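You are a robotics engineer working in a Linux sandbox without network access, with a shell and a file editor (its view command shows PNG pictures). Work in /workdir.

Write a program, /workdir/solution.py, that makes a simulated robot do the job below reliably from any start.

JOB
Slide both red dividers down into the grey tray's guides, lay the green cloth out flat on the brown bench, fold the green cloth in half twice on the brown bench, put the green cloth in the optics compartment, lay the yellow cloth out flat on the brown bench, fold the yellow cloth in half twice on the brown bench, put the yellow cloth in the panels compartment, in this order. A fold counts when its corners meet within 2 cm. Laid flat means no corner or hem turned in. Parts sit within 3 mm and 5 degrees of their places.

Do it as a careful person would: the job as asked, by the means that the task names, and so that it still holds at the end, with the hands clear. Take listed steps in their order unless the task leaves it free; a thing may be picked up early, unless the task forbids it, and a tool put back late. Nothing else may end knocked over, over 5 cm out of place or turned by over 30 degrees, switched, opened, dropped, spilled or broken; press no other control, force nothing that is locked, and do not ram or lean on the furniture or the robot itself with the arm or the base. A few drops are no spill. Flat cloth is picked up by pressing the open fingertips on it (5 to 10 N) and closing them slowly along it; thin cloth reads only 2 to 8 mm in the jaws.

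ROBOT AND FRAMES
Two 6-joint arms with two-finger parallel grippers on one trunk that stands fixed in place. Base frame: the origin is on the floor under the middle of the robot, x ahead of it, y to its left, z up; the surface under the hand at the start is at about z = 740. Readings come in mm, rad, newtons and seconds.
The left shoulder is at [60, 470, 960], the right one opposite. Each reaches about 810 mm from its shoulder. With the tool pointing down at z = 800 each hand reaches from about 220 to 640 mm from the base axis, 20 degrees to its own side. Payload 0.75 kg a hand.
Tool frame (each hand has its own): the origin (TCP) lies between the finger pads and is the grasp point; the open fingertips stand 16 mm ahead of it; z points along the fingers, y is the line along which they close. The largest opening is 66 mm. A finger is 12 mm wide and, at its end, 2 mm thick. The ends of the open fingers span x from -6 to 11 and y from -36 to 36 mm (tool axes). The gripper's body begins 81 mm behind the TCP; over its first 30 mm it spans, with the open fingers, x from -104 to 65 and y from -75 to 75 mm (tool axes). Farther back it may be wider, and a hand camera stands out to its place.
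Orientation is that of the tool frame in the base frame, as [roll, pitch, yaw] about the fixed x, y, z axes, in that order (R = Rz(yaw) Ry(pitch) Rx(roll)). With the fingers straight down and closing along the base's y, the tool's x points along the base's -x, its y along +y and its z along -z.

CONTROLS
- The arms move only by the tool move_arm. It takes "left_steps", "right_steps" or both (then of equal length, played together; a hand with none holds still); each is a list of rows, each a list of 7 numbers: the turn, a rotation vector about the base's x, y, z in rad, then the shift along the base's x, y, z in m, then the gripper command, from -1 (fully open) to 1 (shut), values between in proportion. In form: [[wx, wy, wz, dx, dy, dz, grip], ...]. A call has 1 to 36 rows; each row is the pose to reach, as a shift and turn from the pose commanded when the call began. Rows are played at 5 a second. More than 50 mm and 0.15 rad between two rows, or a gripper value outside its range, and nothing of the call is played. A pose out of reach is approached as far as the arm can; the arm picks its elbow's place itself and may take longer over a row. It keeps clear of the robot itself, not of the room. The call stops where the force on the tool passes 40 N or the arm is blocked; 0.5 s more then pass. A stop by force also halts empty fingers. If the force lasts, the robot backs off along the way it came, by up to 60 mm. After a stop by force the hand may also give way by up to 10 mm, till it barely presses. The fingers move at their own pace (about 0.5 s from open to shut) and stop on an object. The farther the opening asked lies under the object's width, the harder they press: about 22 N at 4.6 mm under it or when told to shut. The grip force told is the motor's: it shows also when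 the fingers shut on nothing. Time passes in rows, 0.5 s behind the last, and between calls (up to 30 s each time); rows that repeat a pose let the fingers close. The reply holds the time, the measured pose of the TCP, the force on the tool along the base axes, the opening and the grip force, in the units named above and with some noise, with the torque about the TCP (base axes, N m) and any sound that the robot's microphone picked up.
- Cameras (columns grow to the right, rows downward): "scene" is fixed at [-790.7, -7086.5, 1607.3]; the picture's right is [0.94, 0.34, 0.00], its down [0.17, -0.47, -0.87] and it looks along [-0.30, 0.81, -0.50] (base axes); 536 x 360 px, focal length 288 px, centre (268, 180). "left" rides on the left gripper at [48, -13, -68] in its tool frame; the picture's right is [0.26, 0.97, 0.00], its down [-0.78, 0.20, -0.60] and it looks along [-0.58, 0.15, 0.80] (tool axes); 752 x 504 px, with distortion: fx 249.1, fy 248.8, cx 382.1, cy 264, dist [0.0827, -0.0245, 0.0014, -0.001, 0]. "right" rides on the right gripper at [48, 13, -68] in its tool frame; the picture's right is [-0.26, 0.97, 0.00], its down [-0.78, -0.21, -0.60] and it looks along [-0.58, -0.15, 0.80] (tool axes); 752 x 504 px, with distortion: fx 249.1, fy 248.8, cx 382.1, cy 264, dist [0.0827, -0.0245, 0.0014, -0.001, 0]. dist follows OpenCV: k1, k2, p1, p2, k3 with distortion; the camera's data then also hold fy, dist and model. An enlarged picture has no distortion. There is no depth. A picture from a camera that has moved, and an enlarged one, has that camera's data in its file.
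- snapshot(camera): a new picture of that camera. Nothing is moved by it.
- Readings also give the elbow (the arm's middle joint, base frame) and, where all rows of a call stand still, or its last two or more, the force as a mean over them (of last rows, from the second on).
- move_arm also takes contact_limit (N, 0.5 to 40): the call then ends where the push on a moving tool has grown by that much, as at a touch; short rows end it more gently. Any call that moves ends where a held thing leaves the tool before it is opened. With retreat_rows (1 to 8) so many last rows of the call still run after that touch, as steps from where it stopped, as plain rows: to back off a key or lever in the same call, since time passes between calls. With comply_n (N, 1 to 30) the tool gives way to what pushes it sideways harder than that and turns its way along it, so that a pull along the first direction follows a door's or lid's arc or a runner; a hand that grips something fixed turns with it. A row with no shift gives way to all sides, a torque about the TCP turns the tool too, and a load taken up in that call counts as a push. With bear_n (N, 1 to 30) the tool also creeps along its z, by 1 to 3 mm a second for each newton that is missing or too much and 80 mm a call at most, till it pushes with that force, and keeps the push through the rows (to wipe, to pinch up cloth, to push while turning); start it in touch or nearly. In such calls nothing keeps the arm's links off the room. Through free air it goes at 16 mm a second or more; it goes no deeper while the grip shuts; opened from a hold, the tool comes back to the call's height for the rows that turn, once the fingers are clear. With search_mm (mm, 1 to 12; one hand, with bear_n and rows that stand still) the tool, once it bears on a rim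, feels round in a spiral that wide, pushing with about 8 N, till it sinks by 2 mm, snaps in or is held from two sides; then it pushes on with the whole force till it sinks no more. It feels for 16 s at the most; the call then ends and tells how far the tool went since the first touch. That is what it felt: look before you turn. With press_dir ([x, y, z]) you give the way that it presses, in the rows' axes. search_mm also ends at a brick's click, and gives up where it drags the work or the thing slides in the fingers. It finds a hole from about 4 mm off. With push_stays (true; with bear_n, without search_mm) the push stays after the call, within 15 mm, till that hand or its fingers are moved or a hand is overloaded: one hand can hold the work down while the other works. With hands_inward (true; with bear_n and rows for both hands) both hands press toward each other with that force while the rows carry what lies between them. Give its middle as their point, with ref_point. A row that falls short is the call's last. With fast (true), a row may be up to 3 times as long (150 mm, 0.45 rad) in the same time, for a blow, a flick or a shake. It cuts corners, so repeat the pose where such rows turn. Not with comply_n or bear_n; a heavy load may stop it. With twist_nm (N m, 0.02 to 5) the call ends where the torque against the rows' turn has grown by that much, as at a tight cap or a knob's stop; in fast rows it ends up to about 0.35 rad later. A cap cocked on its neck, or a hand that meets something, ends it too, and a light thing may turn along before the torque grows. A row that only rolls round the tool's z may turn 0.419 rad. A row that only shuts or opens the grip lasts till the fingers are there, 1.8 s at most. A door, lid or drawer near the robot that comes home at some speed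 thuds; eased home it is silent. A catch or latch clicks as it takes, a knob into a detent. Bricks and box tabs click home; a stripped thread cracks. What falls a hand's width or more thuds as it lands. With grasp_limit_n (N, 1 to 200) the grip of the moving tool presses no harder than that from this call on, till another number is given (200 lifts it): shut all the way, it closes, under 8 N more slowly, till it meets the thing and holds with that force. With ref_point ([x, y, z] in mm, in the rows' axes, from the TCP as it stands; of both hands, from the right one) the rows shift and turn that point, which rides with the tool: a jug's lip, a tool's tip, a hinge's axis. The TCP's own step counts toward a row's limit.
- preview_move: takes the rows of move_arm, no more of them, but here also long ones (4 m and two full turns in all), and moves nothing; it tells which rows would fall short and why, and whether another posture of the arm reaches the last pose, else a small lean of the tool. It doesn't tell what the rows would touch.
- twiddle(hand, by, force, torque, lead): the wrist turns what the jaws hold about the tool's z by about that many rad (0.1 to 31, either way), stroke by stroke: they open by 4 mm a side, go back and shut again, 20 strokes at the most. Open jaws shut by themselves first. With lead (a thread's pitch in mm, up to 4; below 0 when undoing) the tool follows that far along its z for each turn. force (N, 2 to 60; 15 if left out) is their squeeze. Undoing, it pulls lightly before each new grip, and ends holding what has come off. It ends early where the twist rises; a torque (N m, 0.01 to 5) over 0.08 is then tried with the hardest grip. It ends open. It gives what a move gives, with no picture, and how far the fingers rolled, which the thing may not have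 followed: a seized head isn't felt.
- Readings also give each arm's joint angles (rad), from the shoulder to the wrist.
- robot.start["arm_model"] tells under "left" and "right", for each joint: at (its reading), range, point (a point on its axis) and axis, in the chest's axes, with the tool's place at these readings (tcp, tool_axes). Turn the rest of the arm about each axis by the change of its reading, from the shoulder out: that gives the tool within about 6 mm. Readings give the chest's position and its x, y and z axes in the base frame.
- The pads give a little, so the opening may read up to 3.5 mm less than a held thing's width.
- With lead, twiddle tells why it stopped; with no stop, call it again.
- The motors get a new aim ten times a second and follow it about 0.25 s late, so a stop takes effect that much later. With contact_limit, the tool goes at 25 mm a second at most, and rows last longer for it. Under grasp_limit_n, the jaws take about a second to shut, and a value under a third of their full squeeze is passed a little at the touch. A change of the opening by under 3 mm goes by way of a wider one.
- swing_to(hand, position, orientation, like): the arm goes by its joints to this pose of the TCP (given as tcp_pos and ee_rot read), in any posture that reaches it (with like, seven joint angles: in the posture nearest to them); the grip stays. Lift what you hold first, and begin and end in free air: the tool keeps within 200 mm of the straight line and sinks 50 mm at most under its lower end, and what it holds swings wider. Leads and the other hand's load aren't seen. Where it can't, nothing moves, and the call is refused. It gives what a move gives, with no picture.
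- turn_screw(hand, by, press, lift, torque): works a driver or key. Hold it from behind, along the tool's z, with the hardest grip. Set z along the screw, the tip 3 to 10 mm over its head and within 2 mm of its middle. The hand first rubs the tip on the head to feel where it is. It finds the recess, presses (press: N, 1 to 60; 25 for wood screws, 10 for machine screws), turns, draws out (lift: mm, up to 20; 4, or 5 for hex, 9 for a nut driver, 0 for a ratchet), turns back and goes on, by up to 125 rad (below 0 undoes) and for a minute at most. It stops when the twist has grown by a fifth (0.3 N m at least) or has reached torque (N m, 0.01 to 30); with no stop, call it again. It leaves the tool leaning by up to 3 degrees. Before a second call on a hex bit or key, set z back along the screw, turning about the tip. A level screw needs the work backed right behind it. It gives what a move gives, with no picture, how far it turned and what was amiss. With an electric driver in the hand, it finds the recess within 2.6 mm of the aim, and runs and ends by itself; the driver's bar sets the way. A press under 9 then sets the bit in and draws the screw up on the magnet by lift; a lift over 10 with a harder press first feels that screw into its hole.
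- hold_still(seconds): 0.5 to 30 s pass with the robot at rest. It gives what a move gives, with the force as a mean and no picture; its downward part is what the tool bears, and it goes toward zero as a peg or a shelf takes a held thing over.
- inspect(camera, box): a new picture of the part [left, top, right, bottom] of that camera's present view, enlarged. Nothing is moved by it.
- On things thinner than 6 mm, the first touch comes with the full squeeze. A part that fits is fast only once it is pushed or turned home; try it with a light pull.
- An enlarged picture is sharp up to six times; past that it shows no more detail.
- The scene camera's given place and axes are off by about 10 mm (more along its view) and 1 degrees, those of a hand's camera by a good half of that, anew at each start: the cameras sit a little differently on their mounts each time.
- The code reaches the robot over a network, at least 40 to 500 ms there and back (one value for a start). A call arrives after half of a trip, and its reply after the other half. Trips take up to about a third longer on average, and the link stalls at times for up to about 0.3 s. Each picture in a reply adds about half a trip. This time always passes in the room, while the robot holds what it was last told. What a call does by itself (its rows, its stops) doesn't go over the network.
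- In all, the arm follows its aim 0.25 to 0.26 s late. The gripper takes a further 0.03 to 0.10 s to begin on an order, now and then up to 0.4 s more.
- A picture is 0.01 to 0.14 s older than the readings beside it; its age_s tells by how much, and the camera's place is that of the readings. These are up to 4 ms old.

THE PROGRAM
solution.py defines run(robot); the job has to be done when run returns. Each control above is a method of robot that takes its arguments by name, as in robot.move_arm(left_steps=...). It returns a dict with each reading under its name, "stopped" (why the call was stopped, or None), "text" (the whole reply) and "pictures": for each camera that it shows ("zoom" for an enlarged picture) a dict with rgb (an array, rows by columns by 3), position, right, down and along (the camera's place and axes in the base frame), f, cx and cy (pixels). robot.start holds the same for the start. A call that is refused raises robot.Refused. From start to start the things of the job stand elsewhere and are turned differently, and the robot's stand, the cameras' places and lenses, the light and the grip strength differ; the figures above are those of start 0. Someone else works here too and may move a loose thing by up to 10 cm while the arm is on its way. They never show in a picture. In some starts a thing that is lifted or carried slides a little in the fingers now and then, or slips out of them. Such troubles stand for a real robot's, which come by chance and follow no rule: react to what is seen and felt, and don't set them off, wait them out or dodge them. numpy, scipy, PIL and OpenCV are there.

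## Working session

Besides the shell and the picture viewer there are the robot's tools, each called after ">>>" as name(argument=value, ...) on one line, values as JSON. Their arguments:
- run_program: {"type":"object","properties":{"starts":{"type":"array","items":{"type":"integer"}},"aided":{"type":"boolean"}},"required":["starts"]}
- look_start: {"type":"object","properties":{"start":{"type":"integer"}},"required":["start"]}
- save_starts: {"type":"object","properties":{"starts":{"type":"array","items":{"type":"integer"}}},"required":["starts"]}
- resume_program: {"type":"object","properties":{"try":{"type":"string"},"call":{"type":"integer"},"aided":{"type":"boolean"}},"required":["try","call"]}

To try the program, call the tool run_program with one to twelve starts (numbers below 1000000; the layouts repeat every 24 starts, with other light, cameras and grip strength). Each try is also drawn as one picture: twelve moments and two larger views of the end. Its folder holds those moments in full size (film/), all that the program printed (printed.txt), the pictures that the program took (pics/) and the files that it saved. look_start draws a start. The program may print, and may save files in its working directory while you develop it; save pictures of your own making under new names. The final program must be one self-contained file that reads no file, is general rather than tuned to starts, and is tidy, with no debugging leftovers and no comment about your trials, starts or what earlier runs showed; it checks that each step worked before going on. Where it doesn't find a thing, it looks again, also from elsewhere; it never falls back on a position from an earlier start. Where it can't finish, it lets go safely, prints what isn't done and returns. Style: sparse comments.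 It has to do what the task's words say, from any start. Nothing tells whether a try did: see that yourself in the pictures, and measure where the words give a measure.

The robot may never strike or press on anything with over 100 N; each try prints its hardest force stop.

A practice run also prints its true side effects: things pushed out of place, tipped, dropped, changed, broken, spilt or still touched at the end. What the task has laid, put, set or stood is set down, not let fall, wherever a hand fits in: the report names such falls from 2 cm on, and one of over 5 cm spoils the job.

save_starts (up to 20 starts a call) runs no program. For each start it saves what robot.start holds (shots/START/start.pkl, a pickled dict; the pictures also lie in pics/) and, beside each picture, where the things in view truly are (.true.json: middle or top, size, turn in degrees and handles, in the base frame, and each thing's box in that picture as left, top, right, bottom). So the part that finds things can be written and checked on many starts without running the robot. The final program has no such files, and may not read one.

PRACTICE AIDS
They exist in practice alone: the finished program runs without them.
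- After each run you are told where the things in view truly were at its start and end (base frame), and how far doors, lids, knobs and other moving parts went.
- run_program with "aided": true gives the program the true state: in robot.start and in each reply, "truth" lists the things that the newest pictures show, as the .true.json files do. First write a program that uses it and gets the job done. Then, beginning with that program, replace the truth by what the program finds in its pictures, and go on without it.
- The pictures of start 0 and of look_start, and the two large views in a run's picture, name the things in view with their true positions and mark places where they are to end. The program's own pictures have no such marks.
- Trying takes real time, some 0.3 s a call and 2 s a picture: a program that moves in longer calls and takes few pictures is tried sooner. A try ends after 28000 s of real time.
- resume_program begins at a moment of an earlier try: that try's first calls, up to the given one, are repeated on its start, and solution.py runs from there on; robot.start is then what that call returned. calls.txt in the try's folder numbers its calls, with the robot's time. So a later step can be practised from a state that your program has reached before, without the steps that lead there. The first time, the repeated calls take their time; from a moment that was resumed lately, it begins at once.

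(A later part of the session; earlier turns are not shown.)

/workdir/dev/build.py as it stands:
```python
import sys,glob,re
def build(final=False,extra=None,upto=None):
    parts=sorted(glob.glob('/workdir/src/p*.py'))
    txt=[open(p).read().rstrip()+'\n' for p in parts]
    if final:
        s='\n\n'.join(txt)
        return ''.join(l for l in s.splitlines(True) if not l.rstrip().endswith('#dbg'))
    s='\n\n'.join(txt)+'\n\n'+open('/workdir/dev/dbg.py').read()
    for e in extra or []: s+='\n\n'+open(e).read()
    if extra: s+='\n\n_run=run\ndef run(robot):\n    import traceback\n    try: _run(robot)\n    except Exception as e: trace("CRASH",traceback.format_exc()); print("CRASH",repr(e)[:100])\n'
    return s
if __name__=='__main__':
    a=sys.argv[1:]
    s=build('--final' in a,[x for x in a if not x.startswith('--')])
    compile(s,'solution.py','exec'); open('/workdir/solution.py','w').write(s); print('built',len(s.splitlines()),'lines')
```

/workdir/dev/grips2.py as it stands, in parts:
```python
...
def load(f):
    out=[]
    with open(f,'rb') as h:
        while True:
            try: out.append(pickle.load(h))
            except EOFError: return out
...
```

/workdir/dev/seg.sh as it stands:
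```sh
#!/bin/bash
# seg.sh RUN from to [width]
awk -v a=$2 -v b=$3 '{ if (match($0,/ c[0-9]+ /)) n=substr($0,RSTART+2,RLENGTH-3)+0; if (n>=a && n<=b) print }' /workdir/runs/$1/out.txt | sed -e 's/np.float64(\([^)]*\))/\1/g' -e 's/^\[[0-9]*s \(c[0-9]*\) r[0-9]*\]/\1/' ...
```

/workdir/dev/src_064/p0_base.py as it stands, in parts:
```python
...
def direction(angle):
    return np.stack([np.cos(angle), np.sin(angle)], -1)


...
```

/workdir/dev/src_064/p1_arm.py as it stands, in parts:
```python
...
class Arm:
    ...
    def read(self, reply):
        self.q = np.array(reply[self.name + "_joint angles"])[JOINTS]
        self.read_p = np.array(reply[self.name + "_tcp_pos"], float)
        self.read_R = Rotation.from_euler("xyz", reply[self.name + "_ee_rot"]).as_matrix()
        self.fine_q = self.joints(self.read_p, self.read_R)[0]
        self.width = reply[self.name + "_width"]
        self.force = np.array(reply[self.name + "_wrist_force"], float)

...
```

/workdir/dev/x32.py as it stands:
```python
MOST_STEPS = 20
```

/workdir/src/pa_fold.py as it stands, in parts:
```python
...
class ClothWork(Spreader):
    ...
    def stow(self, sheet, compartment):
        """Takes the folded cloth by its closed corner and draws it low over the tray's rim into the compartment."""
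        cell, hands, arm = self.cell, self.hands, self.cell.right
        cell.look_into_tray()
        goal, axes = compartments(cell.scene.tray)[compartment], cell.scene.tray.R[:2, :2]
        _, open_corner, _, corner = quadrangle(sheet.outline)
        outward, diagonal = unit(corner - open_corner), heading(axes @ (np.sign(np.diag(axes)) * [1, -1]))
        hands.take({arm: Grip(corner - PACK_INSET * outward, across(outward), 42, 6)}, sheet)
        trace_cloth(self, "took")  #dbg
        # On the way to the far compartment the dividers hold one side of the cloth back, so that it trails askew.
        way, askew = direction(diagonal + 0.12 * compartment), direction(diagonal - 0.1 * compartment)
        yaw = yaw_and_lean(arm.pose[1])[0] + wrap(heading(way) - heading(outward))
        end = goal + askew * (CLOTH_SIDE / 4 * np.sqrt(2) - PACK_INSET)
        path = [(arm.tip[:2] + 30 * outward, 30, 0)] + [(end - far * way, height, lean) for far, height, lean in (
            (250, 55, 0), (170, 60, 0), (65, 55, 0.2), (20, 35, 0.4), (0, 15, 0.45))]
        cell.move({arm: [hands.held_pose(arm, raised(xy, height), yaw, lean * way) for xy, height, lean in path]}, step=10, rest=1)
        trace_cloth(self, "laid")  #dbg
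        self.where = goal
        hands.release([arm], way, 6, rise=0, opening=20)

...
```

View /tmp/a.png

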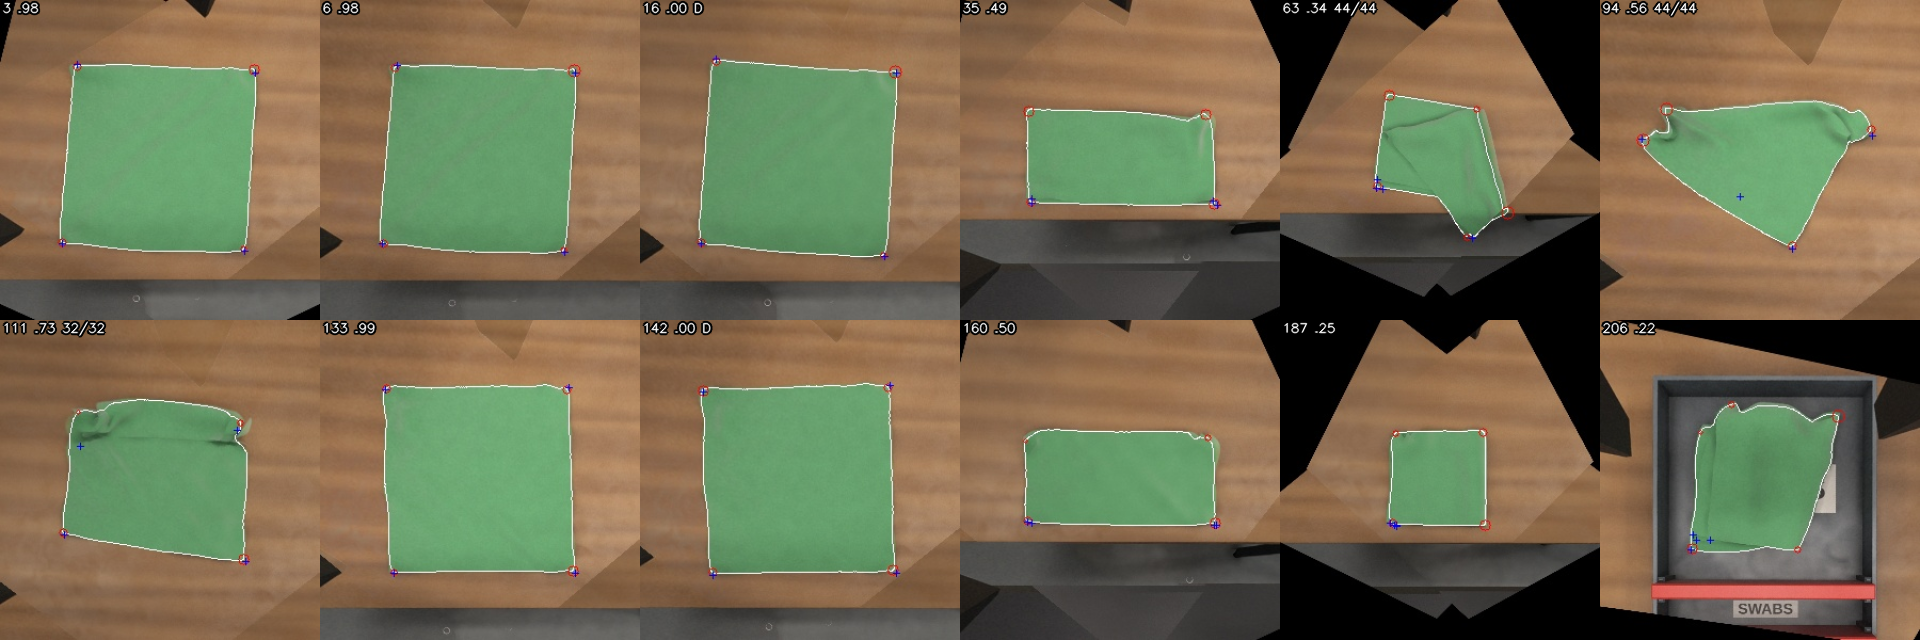

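```bash
cd /workdir; grep -o -E "^\[[0-9]+s c[0-9]+ r[0-9]+\] \w+" runs/089_start1/out.txt | awk 'NR%3==0' | tr '\n' ' ' | cut -c1-2500; echo; dev/seg.sh 089_start1 187 210 170; ls runs/089_start1/pics | grep png | tr '\n' ' '
```

```text
[413s c6 r10] look [423s c11 r34] apart [429s c16 r50] skew [447s c24 r90] closed [451s c28 r106] hanging [466s c35 r158] folded [480s c42 r197] closed [489s c46 r254] drawn [497s c52 r287] turned [519s c63 r337] look [539s c69 r424] closed [556s c76 r507] closed [562s c79 r544] lifted [587s c94 r638] look [602s c100 r678] took [608s c104 r707] stretch [623s c111 r752] pair [636s c119 r783] closed [641s c122 r802] lifted [657s c133 r854] look [667s c138 r871] apart [673s c142 r882] skew [690s c149 r922] closed [695s c153 r937] hanging [710s c160 r984] folded [723s c167 r1007] closed [732s c171 r1045] drawn [739s c176 r1074] turned [762s c187 r1138] look [773s c192 r1153] tray [793s c198 r1209] took [816s c206 r1301] look [816s c206 r1301] RES 

c187 look green area 0.259 sure 1.00 sides [130. 135. 134. 129.] gaps [3.2 4.2 2.2 3.2] [[393,103],[264,109],[262,-27],[396,-26]]
c187    truth [[266,108,7],[262,99,5],[264,103,2],[264,99,3]] 0.26 19.0
c187 folded? 2 [-1.  4.  3. -2.] [3. 4. 2. 3.] 1.98
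c187 RES F2 max 10 pairs [3. 4.] open 0.26 top 19.0
c192 tray [ 478.4  -412.03  757.  ] -0.13 [124  41  47  24  46  25 124  41] 1.0 0.82 [([476.0,-410.0,757.0],-90.0)]
c194 motion [-1.11 -0.7 ] -0.42 0.59 70
c197 closed [([0.6,-1.3,3.1],3.9)]
c198 took [('r',3.5,134,0.3)]
c199 took r[384,-18,13]w3.5 [[276,101,5],[275,87,5],[269,97,3],[270,93,3]] 0.24 32.0
c202 laid r[641,-469,22]w3.2 [[548,-344,14],[544,-360,10],[534,-342,7],[543,-348,9]] 0.21 35.0
c206 look green area 0.226 sure 1.00 sides [140. 106. 127. 131.] gaps [17.9  4.6  2.9  2.6] [[670,-352],[530,-342],[536,-447],[659,-483]]
c206    truth [[548,-344,12],[543,-360,9],[534,-342,7],[543,-347,8]] 0.22 36.0
c206 RES stow max 20 pairs [ 7. 10.] open 0.22 top 36.0 [10,6]
c206 folded? 2 [  9. -25.  -4.  -0.] [18.  5.  3.  3.] 4.59
c206 RES run max 20 pairs [ 7. 10.] open 0.22 top 36.0 05:43:14
253_zoom.png 255_zoom.png 256_zoom.png 258_zoom.png 259_zoom.png 268_zoom.png 269_zoom.png 272_left.png 273_right.png 280_left.png 282_left.png 285_left.png 289_zoom.png 290_zoom.png 292_left.png 299_left.png 302_left.png 303_zoom.png 305_zoom.png 308_left.png 311_left.png 319_zoom.png 320_zoom.png 336_left.png 348_left.png 352_zoom.png 353_zoom.png 360_left.png 366_left.png 370_zoom.png 371_zoom.png 373_left.png 374_right.png 381_left.png 389_left.png 393_zoom.png 394_zoom.png 402_zoom.png 403_zoom.png 405_left.png 406_right.png 413_left.png 415_left.png 417_left.png 421_zoom.png 422_zoom.png 424_left.png 432_left.png 434_left.png 435_zoom.png 437_zoom.png 439_left.png 442_left.png 450_zoom.png 451_zoom.png 452_zoom.png 454_right.png 456_right.png 458_right.png 463_right.png 467_right.png 471_zoom.png 
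```

```bash
cd /workdir; python - <<'E'
p='/workdir/src/pa_fold.py'; s=open(p).read()
s=s.replace("direction(diagonal + 0.12 * compartment), direction(diagonal - 0.1 * compartment)","direction(diagonal - 0.05 * compartment), direction(diagonal - 0.22 * compartment)")
s=s.replace("(65, 55, 0.2), (20, 35, 0.4), (0, 15, 0.45))","(75, 55, 0), (35, 32, 0.15), (0, 15, 0.25))")
open(p,'w').write(s)
E
echo "MOST_STEPS = 26" > dev/x32.py; python dev/build.py dev/x32.py; rm -rf dev/src_090; cp -r src dev/src_090
```

```text
built 2397 lines
```

>>> run_program(starts=[2,0,5,4,7,11], aided=true)

```text
start 2: the program ran to its end; ended at 915 s after 500 calls; force stops 0; side effects: none; picture: runs/090_start2/film.png
truly, at the start (base frame, mm): divider middle [332.0, 27.0, 762.0], turned -128.0 degrees; divider middle [565.0, 40.0, 762.0], turned 172.0 degrees; green cloth middle [329.0, 439.0, 757.0], its own corners [[324.0, 431.0, 740.0], [302.0, 369.0, 769.0], [338.0, 326.0, 742.0], [394.0, 522.0, 742.0]], 29% lying open; brown bench top [585.0, 100.0, 740.0], turned -90.0 degrees; optics compartment top [365.0, -210.0, 744.0], turned -90.0 degrees; yellow cloth middle [524.0, 314.0, 759.0], its own corners [[449.0, 371.0, 745.0], [516.0, 328.0, 740.0], [550.0, 214.0, 741.0], [478.0, 325.0, 759.0]], 24% lying open; panels compartment top [589.0, -210.0, 744.0], turned -90.0 degrees
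truly, at the end (base frame, mm): divider middle [500.0, -208.0, 766.0], turned -90.0 degrees; divider middle [459.0, -208.0, 766.0], turned 90.0 degrees; green cloth middle [399.0, 29.0, 742.0], its own corners [[274.0, 167.0, 741.0], [538.0, 151.0, 750.0], [515.0, -111.0, 750.0], [275.0, -77.0, 747.0]], 97% lying open; brown bench top [585.0, 100.0, 740.0], turned -90.0 degrees; optics compartment top [368.0, -208.0, 744.0], turned -90.0 degrees; yellow cloth middle [657.0, 470.0, 753.0], its own corners [[583.0, 486.0, 765.0], [610.0, 449.0, 741.0], [633.0, 469.0, 741.0], [642.0, 458.0, 741.0]], 23% lying open; panels compartment top [592.0, -210.0, 744.0], turned -90.0 degrees; cloth tray middle [480.0, -209.0, 757.0], turned -90.0 degrees
Not done: the green cloth into OPTICS, the yellow cloth into PANELS (the green cloth doesn't stay folded).

start 0: the program ran to its end; ended at 1093 s after 561 calls; force stops 0; side effects: none; picture: runs/090_start0/film.png
truly, at the start (base frame, mm): divider middle [439.0, 32.0, 762.0], turned -54.0 degrees; divider middle [332.0, -16.0, 762.0], turned 86.0 degrees; green cloth middle [424.0, 390.0, 760.0], its own corners [[414.0, 370.0, 741.0], [377.0, 331.0, 744.0], [416.0, 279.0, 756.0], [491.0, 452.0, 741.0]], 30% lying open; brown bench top [635.0, 50.0, 740.0], turned -90.0 degrees; yellow cloth middle [626.0, 289.0, 758.0], its own corners [[574.0, 374.0, 743.0], [599.0, 297.0, 741.0], [616.0, 204.0, 741.0], [611.0, 346.0, 760.0]], 22% lying open; panels compartment top [639.0, -260.0, 744.0], turned -90.0 degrees; cloth tray middle [527.0, -260.0, 757.0], turned -90.0 degrees
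truly, at the end (base frame, mm): divider middle [534.0, -252.0, 766.0], turned -93.0 degrees; divider middle [576.0, -253.0, 766.0], turned 87.0 degrees; green cloth middle [420.0, -4.0, 742.0], its own corners [[291.0, 126.0, 741.0], [547.0, 125.0, 748.0], [548.0, -137.0, 744.0], [289.0, -132.0, 741.0]], 99% lying open; brown bench top [635.0, 50.0, 740.0], turned -90.0 degrees; optics compartment top [443.0, -246.0, 744.0], turned -93.0 degrees; yellow cloth middle [688.0, 430.0, 756.0], its own corners [[637.0, 440.0, 770.0], [671.0, 407.0, 741.0], [731.0, 465.0, 741.0], [719.0, 383.0, 740.0]], 21% lying open; panels compartment top [667.0, -258.0, 744.0], turned -93.0 degrees; cloth tray middle [555.0, -252.0, 757.0], turned -93.0 degrees
Not done: the green cloth into OPTICS, the yellow cloth into PANELS (the green cloth doesn't stay folded).

start 5: the program ran to its end; ended at 1145 s after 519 calls; force stops 0; side effects: none; picture: runs/090_start5/film.png
truly, at the start (base frame, mm): divider middle [350.0, -11.0, 762.0], turned 100.0 degrees; divider middle [544.0, 9.0, 762.0], turned -57.0 degrees; green cloth middle [362.0, 260.0, 754.0], its own corners [[398.0, 247.0, 741.0], [339.0, 186.0, 745.0], [367.0, 155.0, 776.0], [389.0, 316.0, 741.0]], 25% lying open; brown bench top [635.0, -50.0, 740.0], turned -90.0 degrees; optics compartment top [415.0, -360.0, 744.0], turned -90.0 degrees; yellow cloth middle [605.0, 224.0, 762.0], its own corners [[532.0, 294.0, 741.0], [577.0, 220.0, 741.0], [592.0, 141.0, 741.0], [662.0, 143.0, 745.0]], 21% lying open; cloth tray middle [527.0, -360.0, 757.0], turned -90.0 degrees
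truly, at the end (base frame, mm): divider middle [546.0, -360.0, 766.0], turned 90.0 degrees; divider middle [504.0, -361.0, 766.0], turned -90.0 degrees; green cloth middle [410.0, -3.0, 742.0], its own corners [[327.0, -132.0, 748.0], [325.0, 109.0, 771.0], [534.0, 132.0, 741.0], [524.0, -122.0, 750.0]], 84% lying open; brown bench top [635.0, -50.0, 740.0], turned -90.0 degrees; optics compartment top [413.0, -360.0, 744.0], turned -90.0 degrees; yellow cloth middle [626.0, 341.0, 755.0], its own corners [[626.0, 378.0, 785.0], [574.0, 361.0, 741.0], [655.0, 360.0, 741.0], [637.0, 313.0, 741.0]], 21% lying open; panels compartment top [637.0, -360.0, 744.0], turned -90.0 degrees; cloth tray middle [525.0, -360.0, 757.0], turned -90.0 degrees
Not done: the green cloth into OPTICS, the yellow cloth into PANELS (the green cloth doesn't stay folded).

start 4: the program ran to its end; ended at 872 s after 451 calls; force stops 0; side effects: none; picture: runs/090_start4/film.png
truly, at the start (base frame, mm): divider middle [348.0, -4.0, 762.0], turned 78.0 degrees; divider middle [535.0, -49.0, 762.0], turned 160.0 degrees; green cloth middle [342.0, 351.0, 758.0], its own corners [[341.0, 342.0, 740.0], [301.0, 293.0, 761.0], [333.0, 328.0, 807.0], [436.0, 407.0, 741.0]], 26% lying open; brown bench top [585.0, 0.0, 740.0], turned -90.0 degrees; optics compartment top [365.0, -310.0, 744.0], turned -90.0 degrees; yellow cloth middle [586.0, 267.0, 756.0], its own corners [[526.0, 355.0, 746.0], [574.0, 286.0, 740.0], [597.0, 140.0, 741.0], [635.0, 279.0, 750.0]], 22% lying open; panels compartment top [589.0, -310.0, 744.0], turned -90.0 degrees; cloth tray middle [477.0, -310.0, 757.0], turned -90.0 degrees
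truly, at the end (base frame, mm): divider middle [499.0, -309.0, 766.0], turned 90.0 degrees; divider middle [465.0, -302.0, 766.0], turned 86.0 degrees; green cloth middle [374.0, -306.0, 750.0], its own corners [[337.0, -229.0, 745.0], [323.0, -246.0, 748.0], [320.0, -233.0, 745.0], [322.0, -233.0, 746.0]], 26% lying open; brown bench top [585.0, 0.0, 740.0], turned -90.0 degrees; optics compartment top [366.0, -310.0, 744.0], turned -90.0 degrees; yellow cloth middle [576.0, -314.0, 748.0], its own corners [[522.0, -242.0, 748.0], [517.0, -245.0, 745.0], [522.0, -246.0, 746.0], [582.0, -312.0, 746.0]], 26% lying open; panels compartment top [590.0, -310.0, 744.0], turned -90.0 degrees; cloth tray middle [478.0, -310.0, 757.0], turned -90.0 degrees

start 7: the program ran to its end; ended at 1854 s after 939 calls; force stops 0; side effects: none; picture: runs/090_start7/film.png
truly, at the start (base frame, mm): divider middle [621.0, -181.0, 762.0], turned 29.0 degrees; divider middle [371.0, -127.0, 762.0], turned -99.0 degrees; green cloth middle [310.0, 221.0, 757.0], its own corners [[352.0, 203.0, 741.0], [296.0, 141.0, 742.0], [313.0, 199.0, 781.0], [330.0, 326.0, 741.0]], 27% lying open; brown bench top [585.0, -100.0, 740.0], turned -90.0 degrees; optics compartment top [365.0, -410.0, 744.0], turned -90.0 degrees; yellow cloth middle [580.0, 140.0, 757.0], its own corners [[529.0, 210.0, 741.0], [558.0, 135.0, 741.0], [578.0, 41.0, 741.0], [516.0, 149.0, 741.0]], 22% lying open; panels compartment top [589.0, -410.0, 744.0], turned -90.0 degrees; cloth tray middle [477.0, -410.0, 757.0], turned -90.0 degrees
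truly, at the end (base frame, mm): divider middle [454.0, -411.0, 766.0], turned 90.0 degrees; divider middle [496.0, -411.0, 766.0], turned -90.0 degrees; green cloth middle [375.0, -410.0, 750.0], its own corners [[332.0, -334.0, 751.0], [330.0, -336.0, 747.0], [325.0, -333.0, 746.0], [318.0, -356.0, 751.0]], 26% lying open; brown bench top [585.0, -100.0, 740.0], turned -90.0 degrees; optics compartment top [363.0, -410.0, 744.0], turned -90.0 degrees; yellow cloth middle [544.0, -9.0, 747.0], its own corners [[525.0, 177.0, 741.0], [449.0, -9.0, 743.0], [564.0, -199.0, 759.0], [516.0, 34.0, 741.0]], 34% lying open; cloth tray middle [475.0, -410.0, 757.0], turned -90.0 degrees
Not done: the yellow cloth into PANELS (the yellow cloth doesn't stay folded).

start 11: the program ran to its end; ended at 1235 s after 690 calls; force stops 0; side effects: none; picture: runs/090_start11/film.png
truly, at the start (base frame, mm): divider middle [369.0, -267.0, 762.0], turned -118.0 degrees; divider middle [606.0, -326.0, 762.0], turned 129.0 degrees; green cloth middle [351.0, 70.0, 761.0], its own corners [[354.0, 56.0, 740.0], [320.0, -6.0, 748.0], [335.0, 46.0, 783.0], [411.0, 144.0, 741.0]], 28% lying open; brown bench top [585.0, -200.0, 740.0], turned -90.0 degrees; optics compartment top [365.0, -510.0, 744.0], turned -90.0 degrees; yellow cloth middle [540.0, 29.0, 761.0], its own corners [[493.0, 124.0, 741.0], [527.0, 43.0, 741.0], [550.0, -64.0, 741.0], [548.0, -40.0, 782.0]], 19% lying open; panels compartment top [589.0, -510.0, 744.0], turned -90.0 degrees; cloth tray middle [477.0, -510.0, 757.0], turned -90.0 degrees
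truly, at the end (base frame, mm): divider middle [498.0, -511.0, 766.0], turned -90.0 degrees; divider middle [456.0, -509.0, 766.0], turned 90.0 degrees; green cloth middle [364.0, -519.0, 750.0], its own corners [[300.0, -467.0, 752.0], [302.0, -462.0, 752.0], [295.0, -459.0, 746.0], [292.0, -467.0, 745.0]], 24% lying open; brown bench top [585.0, -200.0, 740.0], turned -90.0 degrees; optics compartment top [365.0, -510.0, 744.0], turned -90.0 degrees; yellow cloth middle [599.0, -510.0, 748.0], its own corners [[561.0, -443.0, 762.0], [549.0, -434.0, 745.0], [551.0, -435.0, 746.0], [559.0, -433.0, 747.0]], 26% lying open; panels compartment top [589.0, -510.0, 744.0], turned -90.0 degrees; cloth tray middle [477.0, -510.0, 757.0], turned -90.0 degrees
```

```bash
cd /workdir; cat dev/sum.sh; dev/sum.sh 090 "RES|FAIL|CRASH" 130
```

```text
#!/bin/bash
cd /workdir; for r in runs/$1_*; do echo "== $r $(grep -c 'look green' $r/out.txt) $(grep -c 'look yellow' $r/out.txt) $(tail -n 1 $r/out.txt | cut -d']' -f1)"; grep -E "${2:-RES|FAIL|CRASH|Error|Failure}" $r/out.txt | sed -e 's/np.float64(\([^)]*\))/\1/g' -e 's/ r[0-9]*\]/]/' -e 's/, /,/g' | cut -c1-${3:-150}; done
== runs/090_start0 26 2 [1092s c560 r1971
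[850s c422] FAIL the right hand doesn't hold the cloth < spread lay take check_hold
[1085s c556] RES flat dt 4 z [1,8,4,1] open 0.99 top 8.0
[1089s c559] FAIL the cloth has moved < first_fold take shift
[1092s c560] FAIL the green cloth doesn't stay folded < run
== runs/090_start11 24 10 [1232s c689 r2281
[804s c471] RES flat dt 6 z [5,1,4,1] open 1.0 top 9.0
[832s c488] RES F1 L[9,5,3] R[-2,-5,0]
[863s c507] RES F2 raw max 17 pairs [6. 7.] open 0.27 top 20.0
[879s c515] RES F2 max 16 pairs [5. 7.] open 0.27 top 19.0
[932s c536] RES stow max 13 pairs [5. 9.] open 0.24 top 36.0 [-1,-9]
[1099s c623] RES flat dt 5 z [5,8,4,9] open 1.0 top 10.0
[1131s c642] RES F1 L[1,2,2] R[1,4,7]
[1163s c662] RES F2 raw max 23 pairs [ 3. 16.] open 0.26 top 20.0
[1180s c670] RES F2 max 22 pairs [ 4. 15.] open 0.26 top 20.0
[1232s c689] RES stow max 23 pairs [2. 8.] open 0.26 top 27.0 [13,-2]
== runs/090_start2 26 2 [912s c499 r1401
[384s c197] FAIL the left hand doesn't hold the cloth < spread lay check_hold
[696s c367] RES flat dt 12 z [1,11,6,2] open 0.99 top 11.0
[700s c370] FAIL the cloth has moved < first_fold take shift
[706s c374] RES flat dt 12 z [1,11,6,2] open 0.99 top 11.0
[710s c377] FAIL the cloth has moved < first_fold take shift
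[717s c381] RES undone 1 max 374 pairs [259. 260.] open 0.99 top 11.0 L[261,-29,10] R[258,-30,4]
[762s c408] RES flat dt 10 z [1,12,7,5] open 0.99 top 12.0
[765s c411] FAIL the cloth has moved < first_fold take shift
[772s c415] RES flat dt 10 z [1,12,7,5] open 0.99 top 12.0
[775s c418] FAIL the cloth has moved < first_fold take shift
[782s c422] RES undone 1 max 373 pairs [251. 263.] open 0.99 top 12.0 L[262,-20,11] R[261,-34,2]
[876s c477] RES flat dt 0 z [10,10,16,1] open 0.98 top 16.0
[879s c480] FAIL the cloth has moved < first_fold take shift
[886s c484] RES undone 1 max 364 pairs [255. 256.] open 0.98 top 16.0 L[261,-28,0] R[254,-26,15]
[912s c499] FAIL the green cloth doesn't stay folded < run
== runs/090_start4 10 11 [869s c450 r1468
[165s c89] FAIL no divider can be taken
[438s c232] RES flat dt -2 z [10,4,1,1] open 0.99 top 10.0
[471s c249] RES F1 L[0,3,2] R[3,1,4]
[502s c267] RES F2 raw max 88 pairs [4. 8.] open 0.25 top 33.0
[520s c275] RES F2 max 88 pairs [3. 7.] open 0.24 top 33.0
[564s c294] RES stow max 22 pairs [ 2. 13.] open 0.26 top 34.0 [13,5]
[738s c383] RES flat dt 3 z [2,1,4,1] open 1.0 top 8.0
[774s c402] RES F1 L[3,1,2] R[-4,9,1]
[806s c421] RES F2 raw max 89 pairs [3. 4.] open 0.26 top 25.0
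[823s c429] RES F2 max 92 pairs [3. 7.] open 0.26 top 23.0
[869s c450] RES stow max 93 pairs [4. 5.] open 0.26 top 25.0 [-12,-5]
== runs/090_start5 26 2 [1141s c518 r2003
[281s c134] FAIL the green cloth is out of reach < spread lift_by_tip
[288s c138] FAIL the green cloth is out of reach < spread lift_by_tip
[746s c324] FAIL the left hand doesn't hold the cloth < spread lay check_hold
[974s c427] RES flat dt 10 z [1,16,5,1] open 0.98 top 16.0
[978s c429] FAIL the cloth has moved < first_fold take shift
[985s c433] RES flat dt 10 z [1,16,5,1] open 0.98 top 16.0
[990s c435] FAIL the cloth has moved < first_fold take shift
[997s c439] RES undone 1 max 368 pairs [250. 257.] open 0.98 top 16.0 L[250,-6,11] R[262,-6,0]
[1141s c518] FAIL the green cloth doesn't stay folded < run
== runs/090_start7 20 28 [1851s c938 r3675
[391s c202] RES flat dt 8 z [1,8,6,1] open 1.0 top 8.0
[423s c221] RES undone 1 max 269 pairs [3. 5.] open 0.46 top 25.0 L[0,-3,4] R[0,-3,0]
[720s c365] RES flat dt 14 z [4,3,1,4] open 0.99 top 10.0
[751s c383] RES F1 L[2,-3,2] R[-1,-1,3]
[780s c400] RES F2 raw max 26 pairs [ 5. 11.] open 0.26 top 34.0
[797s c408] RES F2 max 24 pairs [4. 9.] open 0.27 top 32.0
[847s c429] RES stow max 26 pairs [5. 6.] open 0.26 top 36.0 [16,-1]
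[1031s c518] RES flat dt 7 z [1,1,1,7] open 0.97 top 12.0
[1062s c536] RES F1 L[2,-8,7] R[2,-5,2]
[1082s c547] FAIL the lower half has moved < second_fold
[1095s c556] RES undone 2 max 261 pairs [39. 72.] open 0.53 top 31.0 L[-11,-37,6] R[52,48,11]
[1228s c627] RES flat dt 9 z [1,1,1,8] open 0.99 top 8.0
[1258s c644] RES F1 L[0,-10,7] R[1,-6,1]
[1278s c655] FAIL the lower half has moved < second_fold
[1291s c664] RES undone 2 max 262 pairs [46. 72.] open 0.53 top 29.0 L[-16,-43,4] R[54,47,3]
[1484s c766] RES flat dt 18 z [6,1,1,10] open 0.99 top 10.0
[1525s c784] RES undone 1 max 277 pairs [12. 28.] open 0.5 top 23.0 L[-2,11,3] R[-12,24,8]
[1851s c938] FAIL the yellow cloth doesn't stay folded < run
```

```bash
cd /workdir; python dev/sheets.py 14 135 090_start0 090_start2 090_start5 090_start11
```

```text
(no output)
```

View /tmp/a.png

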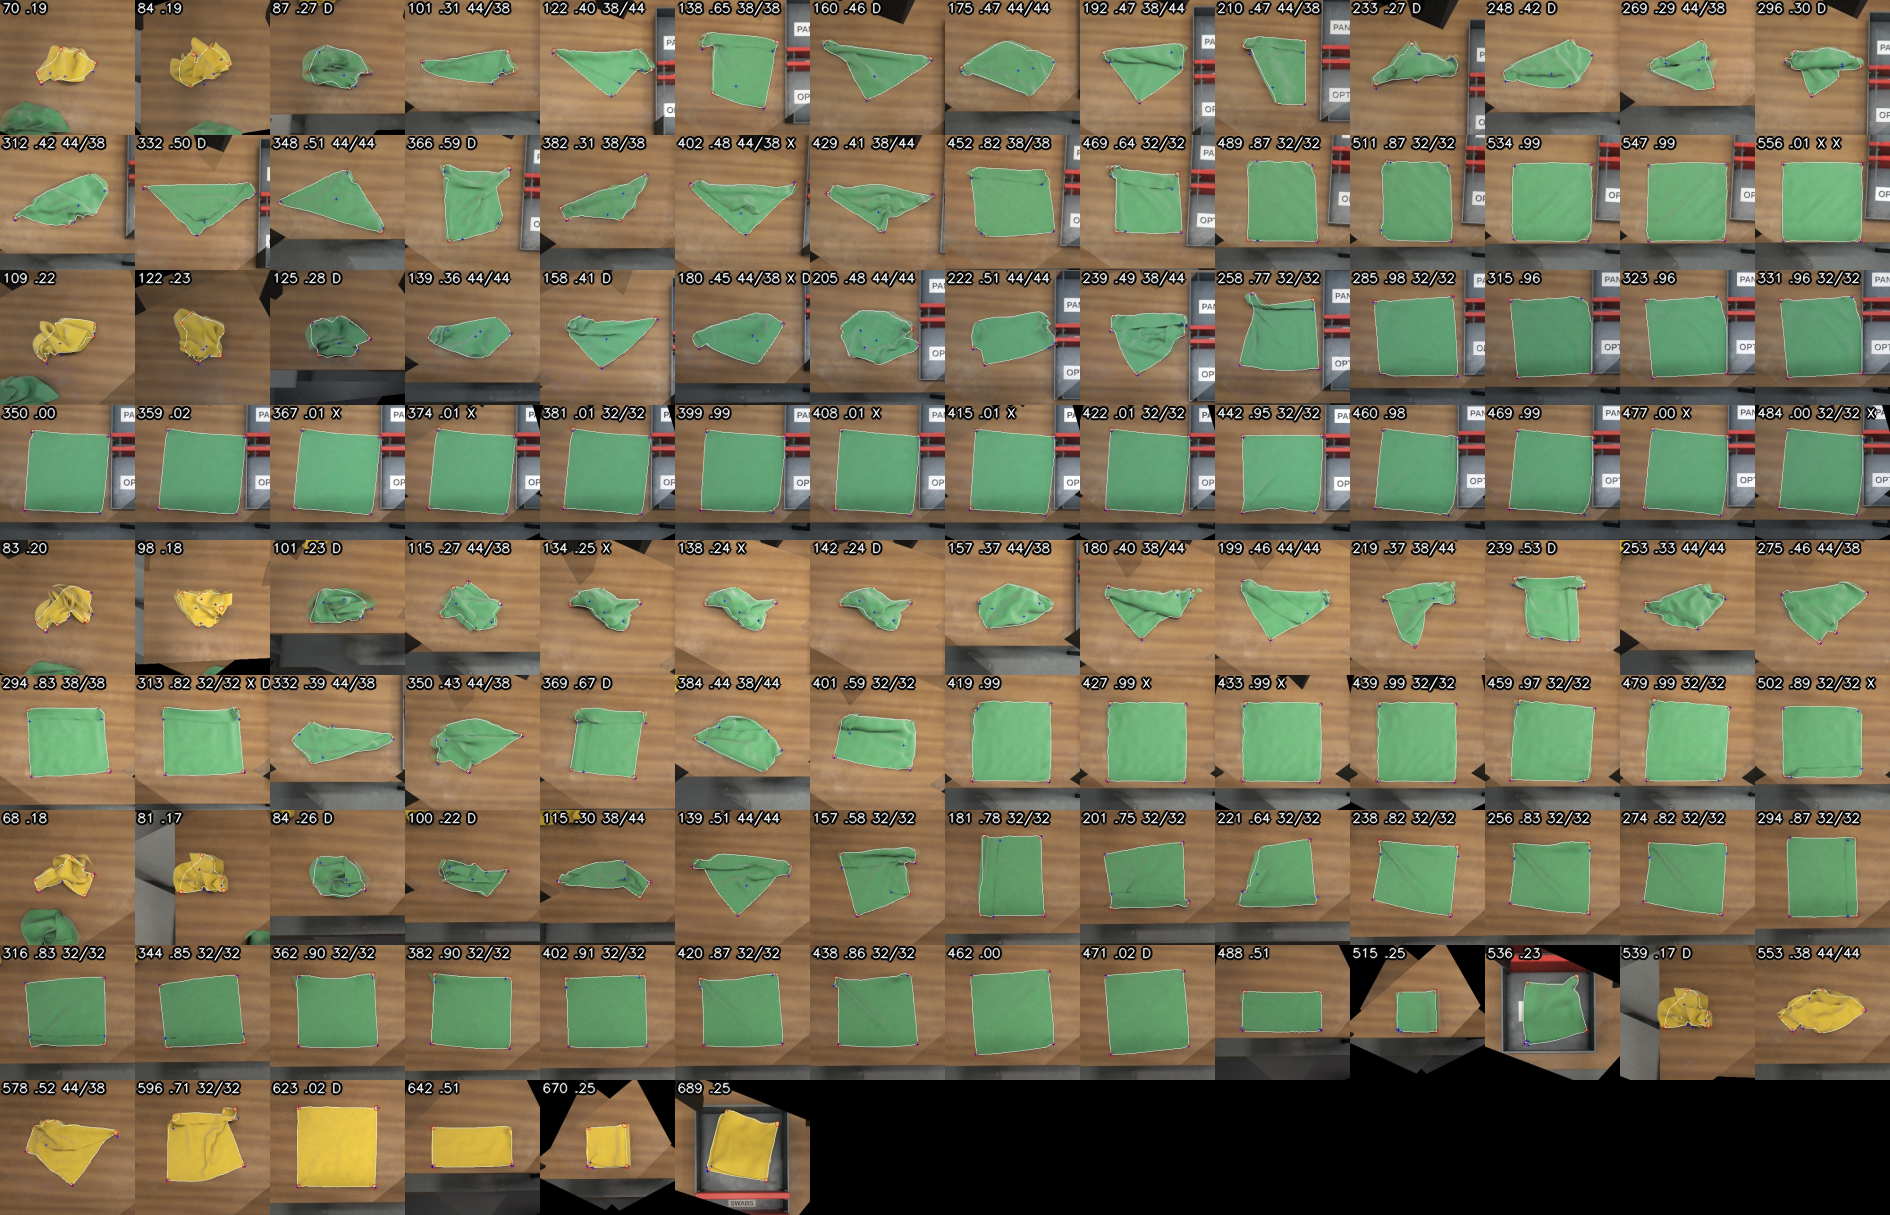

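```bash
cd /workdir; dev/seg.sh 090_start2 367 377 150 | grep -v truth; dev/seg.sh 090_start5 427 435 150| grep -v truth; dev/seg.sh 090_start0 556 560 150| grep -v truth; echo; dev/seg.sh 090_start4 18 100 170 | head -50
```

```text
c367 look green area 1.019 sure 1.00 sides [262. 264. 261. 266.] gaps [2.3 1.2 6.7 2.1] [[556,151],[295,178],[272,-85],[532,-114]]
c367 RES flat dt 12 z [1,11,6,2] open 0.99 top 11.0
c367 skew -1.23
c369 motion [0.28 2.35] 0.04 0.43 55
c370 motion [0. 0.] 0.0 inf 0
c370 FAIL the cloth has moved < first_fold take shift
c374 look green area 1.016 sure 1.00 sides [261. 263. 261. 265.] gaps [2.6 0.4 6.1 2.7] [[555,151],[296,177],[273,-85],[532,-114]]
c374 RES flat dt 12 z [1,11,6,2] open 0.99 top 11.0
c374 skew -1.13
c376 motion [-0.01  2.17] -0.2 0.35 57
c377 motion [0. 0.] 0.0 inf 0
c377 FAIL the cloth has moved < first_fold take shift
c427 look green area 0.997 sure 1.00 sides [261. 261. 263. 257.] gaps [3.3 1.5 6.2 5.1] [[577,120],[316,124],[313,-137],[576,-137]]
c427 RES flat dt 10 z [1,16,5,1] open 0.98 top 16.0
c427 skew -0.07
c429 motion [0. 0.] 0.0 inf 9
c429 FAIL the cloth has moved < first_fold take shift
c433 look green area 0.996 sure 1.00 sides [261. 260. 263. 257.] gaps [3.3 1.8 5.7 4.9] [[578,120],[316,124],[314,-137],[577,-137]]
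c433 RES flat dt 10 z [1,16,5,1] open 0.98 top 16.0
c433 skew -0.14
c435 motion [0. 0.] 0.0 inf 11
c435 FAIL the cloth has moved < first_fold take shift
c556 look green area 1.016 sure 1.00 sides [261. 264. 263. 264.] gaps [3.3 4.2 4.2 4.2] [[551,127],[290,130],[287,-134],[550,-137]]
c556 RES flat dt 4 z [1,8,4,1] open 0.99 top 8.0
c556 skew -0.35
c558 motion [-0.1   1.58] 0.33 0.52 61
c559 motion [0. 0.] 0.0 inf 0
c559 FAIL the cloth has moved < first_fold take shift
c560 FAIL the green cloth doesn't stay folded < run

c27 mount left (np.int64(200),array([ 3.1 , 7.67,-3.02, 0.  , 0.01, 0.  ]))
c27 mount right (np.int64(201),array([ 0.92, 0.29,-9.99,-0.  ,-0.01, 0.  ]))
c27 scene [586.53   0.66 725.  ] [600.17 349.23  15.  ] 1.57 [ 478.88 -310.09  757.  ] 0.0 px 0.07 0.93
c27 candidate [349.69  -3.22 762.67] [ 0.02 -0.01  1.  ] 437 0.99
c27 candidate [537.33 -47.99 760.66] [ 0.   -0.02  1.  ] 317 0.99
c27 dividers [(array([349.69, -3.22,762.67]),77.9,1.0),(array([537.33,-47.99,760.66]),159.7,1.0)]
c30 refit [-0.7  -0.43 -1.53] [-0.59  0.56 -0.24] [134  16 118   1   6  19] 1.0
c32 grasp right 11.2 [0.9  1.77 0.74] [0. 0.] [-40.81  -0.     0.  ]
c34 fit_held [31.0,31.0,31.0,31.0,27.9,24.4]
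c34 held [-38.48   0.36  -0.25] world [347.85  -8.74 812.43] [-0.71  0.4  78.52] [([346.0,-9.0,812.0],78.0,1),([535.0,-49.0,762.0],160.0,0)]
c36 fit_held [27.4,27.4,27.4,27.4,27.4,27.4]
c36 held [-38.33   0.29   0.5 ] world [ 501.94 -311.66  823.26] [ 0.26 -0.17 89.63] [([500.0,-312.0,824.0],89.0,0),([535.0,-49.0,762.0],160.0,0)]
c36 tray [ 478.52 -310.04  757.  ] 0.04 [93  4 34] 0.99 0.43 [([477.0,-310.0,757.0],-90.0)]
c38 over [ 0.26  0.67 -0.05]
c39 entered [[ 90.4    0.49  13.4 ]
 [-88.6   -0.43  13.65]] [-4.2 -1.4 -0.7]
c44 refit [0.21 0.96 0.65] [ 1.01 -0.09  0.23] [126   5 123  11   6   5] 1.0
c46 grasp right 11.2 [ 2.69 -3.14 -5.13] [0.21 0.14] [41.29 -0.   -0.  ]
c48 fit_held [29.5,29.5,29.5,29.5,29.5,29.5]
c48 held [-38.31  -0.02  -0.97] world [533.23 -49.56 820.18] [ -3.32 -14.86 159.24] [([498.0,-309.0,766.0],90.0,0),([531.0,-50.0,820.0],160.0,11)]
c50 fit_held [31.0,31.0,31.0,31.0,31.0,31.0]
c50 held [-38.24  -0.01  -1.6 ] world [ 457.52 -311.36  822.95] [ 0.18  0.34 89.71] [([498.0,-309.0,766.0],90.0,0),([455.0,-311.0,822.0],90.0,0)]
c50 tray [ 478.71 -309.85  757.  ] 0.02 [ 2 85  6] 0.84 0.34 [([477.0,-310.0,757.0],-90.0)]
c53 over [ 0.43 -1.62 -0.03]
c54 entered [[ 94.09  -4.36  22.9 ]
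 [-84.9   -5.62  21.75]] [-4.2 -1.4 11.5]
c57 fit_held [15.1,31.5,31.5,29.0,31.5,19.1]
c57 held [-37.36  -0.12   5.93] world [ 458.54 -310.05  811.01] [ 7.02 -7.84 89.76] [([498.0,-309.0,766.0],90.0,0),([457.0,-310.0,812.0],90.0,10)]
c57 tray [ 474.84 -310.33  757.  ] 0.01 [ 4 91  5] 0.9 3.93 [([477.0,-310.0,757.0],-90.0)]
c58 over [ 0.55 -0.01  1.04]
c59 entered [[ 90.42  -3.75  20.28]
 [-88.58  -4.42  20.62]] [-2.7 -3.4  6.7]
c66 tray [ 479.11 -309.77  757.  ] -0.03 [ 39  22 119  42 137  41  41  22] 1.0 4.39 [([477.0,-310.0,757.0],-90.0)]
c66 in tray {1: array([[ 89.95, -2.22, -0.43],
       [-89.05, -1.6 , -1.11]]),-1: array([[ 92.14, -0.69, 20.72],
       [-85.34,  0.4 , -2.54]])} [([498.0,-309.0,766.0],0),([458.0,-305.0,781.0],10)]
c73 tray [ 479.19 -309.9   757.  ] -0.03 [132  42  34  21  40  23 122  42] 1.0 0.16 [([477.0,-310.0,757.0],-90.0)]
c73 in tray {1: array([[ 89.95, -2.21, -0.77],
       [-89.05, -1.51, -1.02]]),-1: array([[ 96.4 ,  2.25, -0.24],
       [-82.5 , -1.08,  4.76]])} [([499.0,-309.0,766.0],1),([456.0,-302.0,766.0],91)]
c81 tray [ 479.26 -309.94  757.  ] -0.02 [132  42  33  22  44  22 120  41] 1.0 0.12 [([477.0,-310.0,757.0],-90.0)]
c81 in tray {1: array([[ 89.94, -2.12, -0.73],
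       [-89.06, -1.47, -0.68]]),-1: array([[ 96.08,  2.29, -0.09],
       [-82.86, -0.81,  3.71]])} [([499.0,-309.0,766.0],1),([456.0,-302.0,766.0],91)]
c89 tray [ 479.72 -309.78  757.  ] 0.07 [128  42  33  22  42  23 120  41] 1.0 0.77 [([477.0,-310.0,757.0],-90.0)]
c89 in tray {1: array([[ 89.94, -2.2 , -0.59],
       [-89.05, -0.98, -1.03]])} [([499.0,-309.0,766.0],1),([456.0,-302.0,766.0],91)]
c89 candidate [ 458.18 -302.59  765.91] [ 0.11 -0.87  0.47] 372 0.9
c89 candidate [ 502.01 -309.31  765.18] [ 0.   -0.03  1.  ] 346 0.9
c89 dividers [(array([ 458.18,-302.59, 765.91]),80.6,0.47),(array([ 502.01,-309.31, 765.18]),89.6,1.0)]
```

```bash
cd /workdir; python - <<'E'
import pickle
f=open('/workdir/runs/090_start0/rec.pkl','rb'); last=None
while True:
    try: r=pickle.load(f)
    except EOFError: break
    if r[0]=='view' and r[5]:
        for t in r[5]:
            if t['name']=='cloth tray':
                k=([round(x) for x in t['middle']],t.get('turn') or t.get('turned'))
                if k!=last: print(r[1],k, [x for x in t if x not in('name','middle')][:6] if last is None else ''); last=k
E
grep -h STOP runs/090_*/out.txt | sed -e 's/.*STOP//' | cut -c1-90 | sed -e 's/row [0-9]*//' | sort | uniq -c; dev/seg.sh 090_start0 138 160 170;  dev/seg.sh 090_start0 366 367 170; dev/seg.sh 090_start5 369 370 170;  dev/seg.sh 090_start5 294 295 170
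```

```text
     14  stopped in  (left hand): the held thing left the tool; the commanded pose is now the
     14  stopped in  (right hand): the held thing left the tool; the commanded pose is now th
c138 look green area 0.656 sure 1.00 sides [240. 125. 244. 247.] gaps [12.3  1.4 11.   9. ] [[631,106],[407,24],[368,-95],[608,-139]]
c138    truth [[375,-93,11],[566,-123,15],[572,112,17],[451,0,1]] 0.63 25.0
c138 no way 0.82 [([388.0,-89.0],32.0,1.0),([587.0,-129.0],32.0,1.0)]
c138 no way 0.43 [([594.0,-124.0],32.0,1.0),([619.0,86.0],32.0,1.0)]
c138 no way 0.3 [([392.0,-82.0],38,0.86),([590.0,-125.0],38,0.4)]
c138 no way 0.3 [([590.0,-125.0],38,0.4),([392.0,-82.0],38,0.86)]
c138 no way 0.26 [([593.0,-125.0],32.0,1.0),([588.0,108.0],32.0,1.0)]
c138 pair 0.21 [([392.0,-82.0],38,0.86),([592.0,99.0],38,0.26)]
c144 closed [([5.2,4.8,4.4],1.5),([2.9,0.7,2.8],2.2)]
c145 took [('l',1.5,-46,0.6),('r',1.9,25,0.3)]
c146 took l[587,96,12]w1.5 r[392,-84,17]w1.9 [[382,-87,30],[556,-125,15],[576,106,20],[450,-2,1]] 0.55 36.0
c147 lifted 1 [-47.   1.  73.] 265.77 1.5 1.9
c153 stretch 348.55 347.6 1.5 1.9
c155 laid 1.0 l[581,240,15]w1.5 r[581,-106,14]w1.9 [[574,-117,23],[545,71,1],[576,242,28],[465,95,11]] 0.35 34.0
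c160 look green area 0.469 sure 1.00 sides [313.  38. 216. 410.] gaps [32.6 16.4  3.6 17.5] [[663,268],[495,4],[488,41],[608,-139]]
c160    truth [[601,-122,16],[546,69,0],[652,236,6],[466,94,11]] 0.45 27.0
c160 no way 1.12 [([508.0,81.0],44,0.91),([602.0,-107.0],38,0.69)]
c160 no way 0.6 [([602.0,-107.0],38,0.69),([508.0,81.0],44,0.91)]
c160 no way 0.59 [([634.0,209.0],44,0.37),([508.0,81.0],44,0.91)]
c160 no way 0.36 [([508.0,81.0],44,0.91),([634.0,209.0],44,0.37)]
c160 no way 0.16 [([602.0,-107.0],38,0.69),([634.0,209.0],44,0.37)]
c160 no way 0.15 [([634.0,209.0],44,0.37),([602.0,-107.0],38,0.69)]
c366 look green area 0.591 sure 1.00 sides [245. 175. 189. 194.] gaps [1.1 8.1 7.6 2.8] [[630,108],[385,95],[428,-75],[617,-86]]
c366    truth [[628,-112,10],[621,106,3],[397,47,6],[448,-75,24]] 0.59 32.0
c366 no way 1.4 [([628.0,101.0],32.0,1.0),([400.0,85.0],32.0,1.0)]
c366 no way 0.42 [([624.0,-100.0],32.0,1.0),([636.0,97.0],32.0,1.0)]
c366 no way 0.39 [([403.0,79.0],38,0.95),([621.0,-102.0],38,0.68)]
c366 no way 0.39 [([621.0,-102.0],38,0.68),([403.0,79.0],38,0.95)]
c366 no way 0.33 [([403.0,79.0],38,0.95),([629.0,97.0],38,0.35)]
c366 no way 0.33 [([629.0,97.0],38,0.35),([403.0,79.0],38,0.95)]
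c366 no way 0.19 [([621.0,-102.0],38,0.68),([629.0,97.0],38,0.35)]
c366 no way 0.19 [([629.0,97.0],38,0.35),([621.0,-102.0],38,0.68)]
c369 look green area 0.679 sure 1.00 sides [211. 211. 219. 214.] gaps [4.8 4.4 0.6 1.8] [[628,105],[419,135],[396,-75],[612,-108]]
c369    truth [[578,-115,5],[393,-79,1],[415,93,2],[579,114,35]] 0.66 35.0
c294 look green area 0.839 sure 1.00 sides [232. 262. 214. 252.] gaps [6.3 5.6 4.  9.3] [[614,131],[383,120],[399,-141],[613,-121]]
c294    truth [[402,-144,1],[385,117,1],[570,124,2],[578,-116,2]] 0.8 21.0
c294 no way 1.27 [([606.0,-94.0],32.0,1.0),([603.0,117.0],32.0,1.0)]
c294 pair 0.4 [([598.0,118.0],38,0.8),([603.0,-101.0],38,0.53)]Traceback (most recent call last):
  File "<stdin>", line 9, in <module>
KeyError: 'middle'
```

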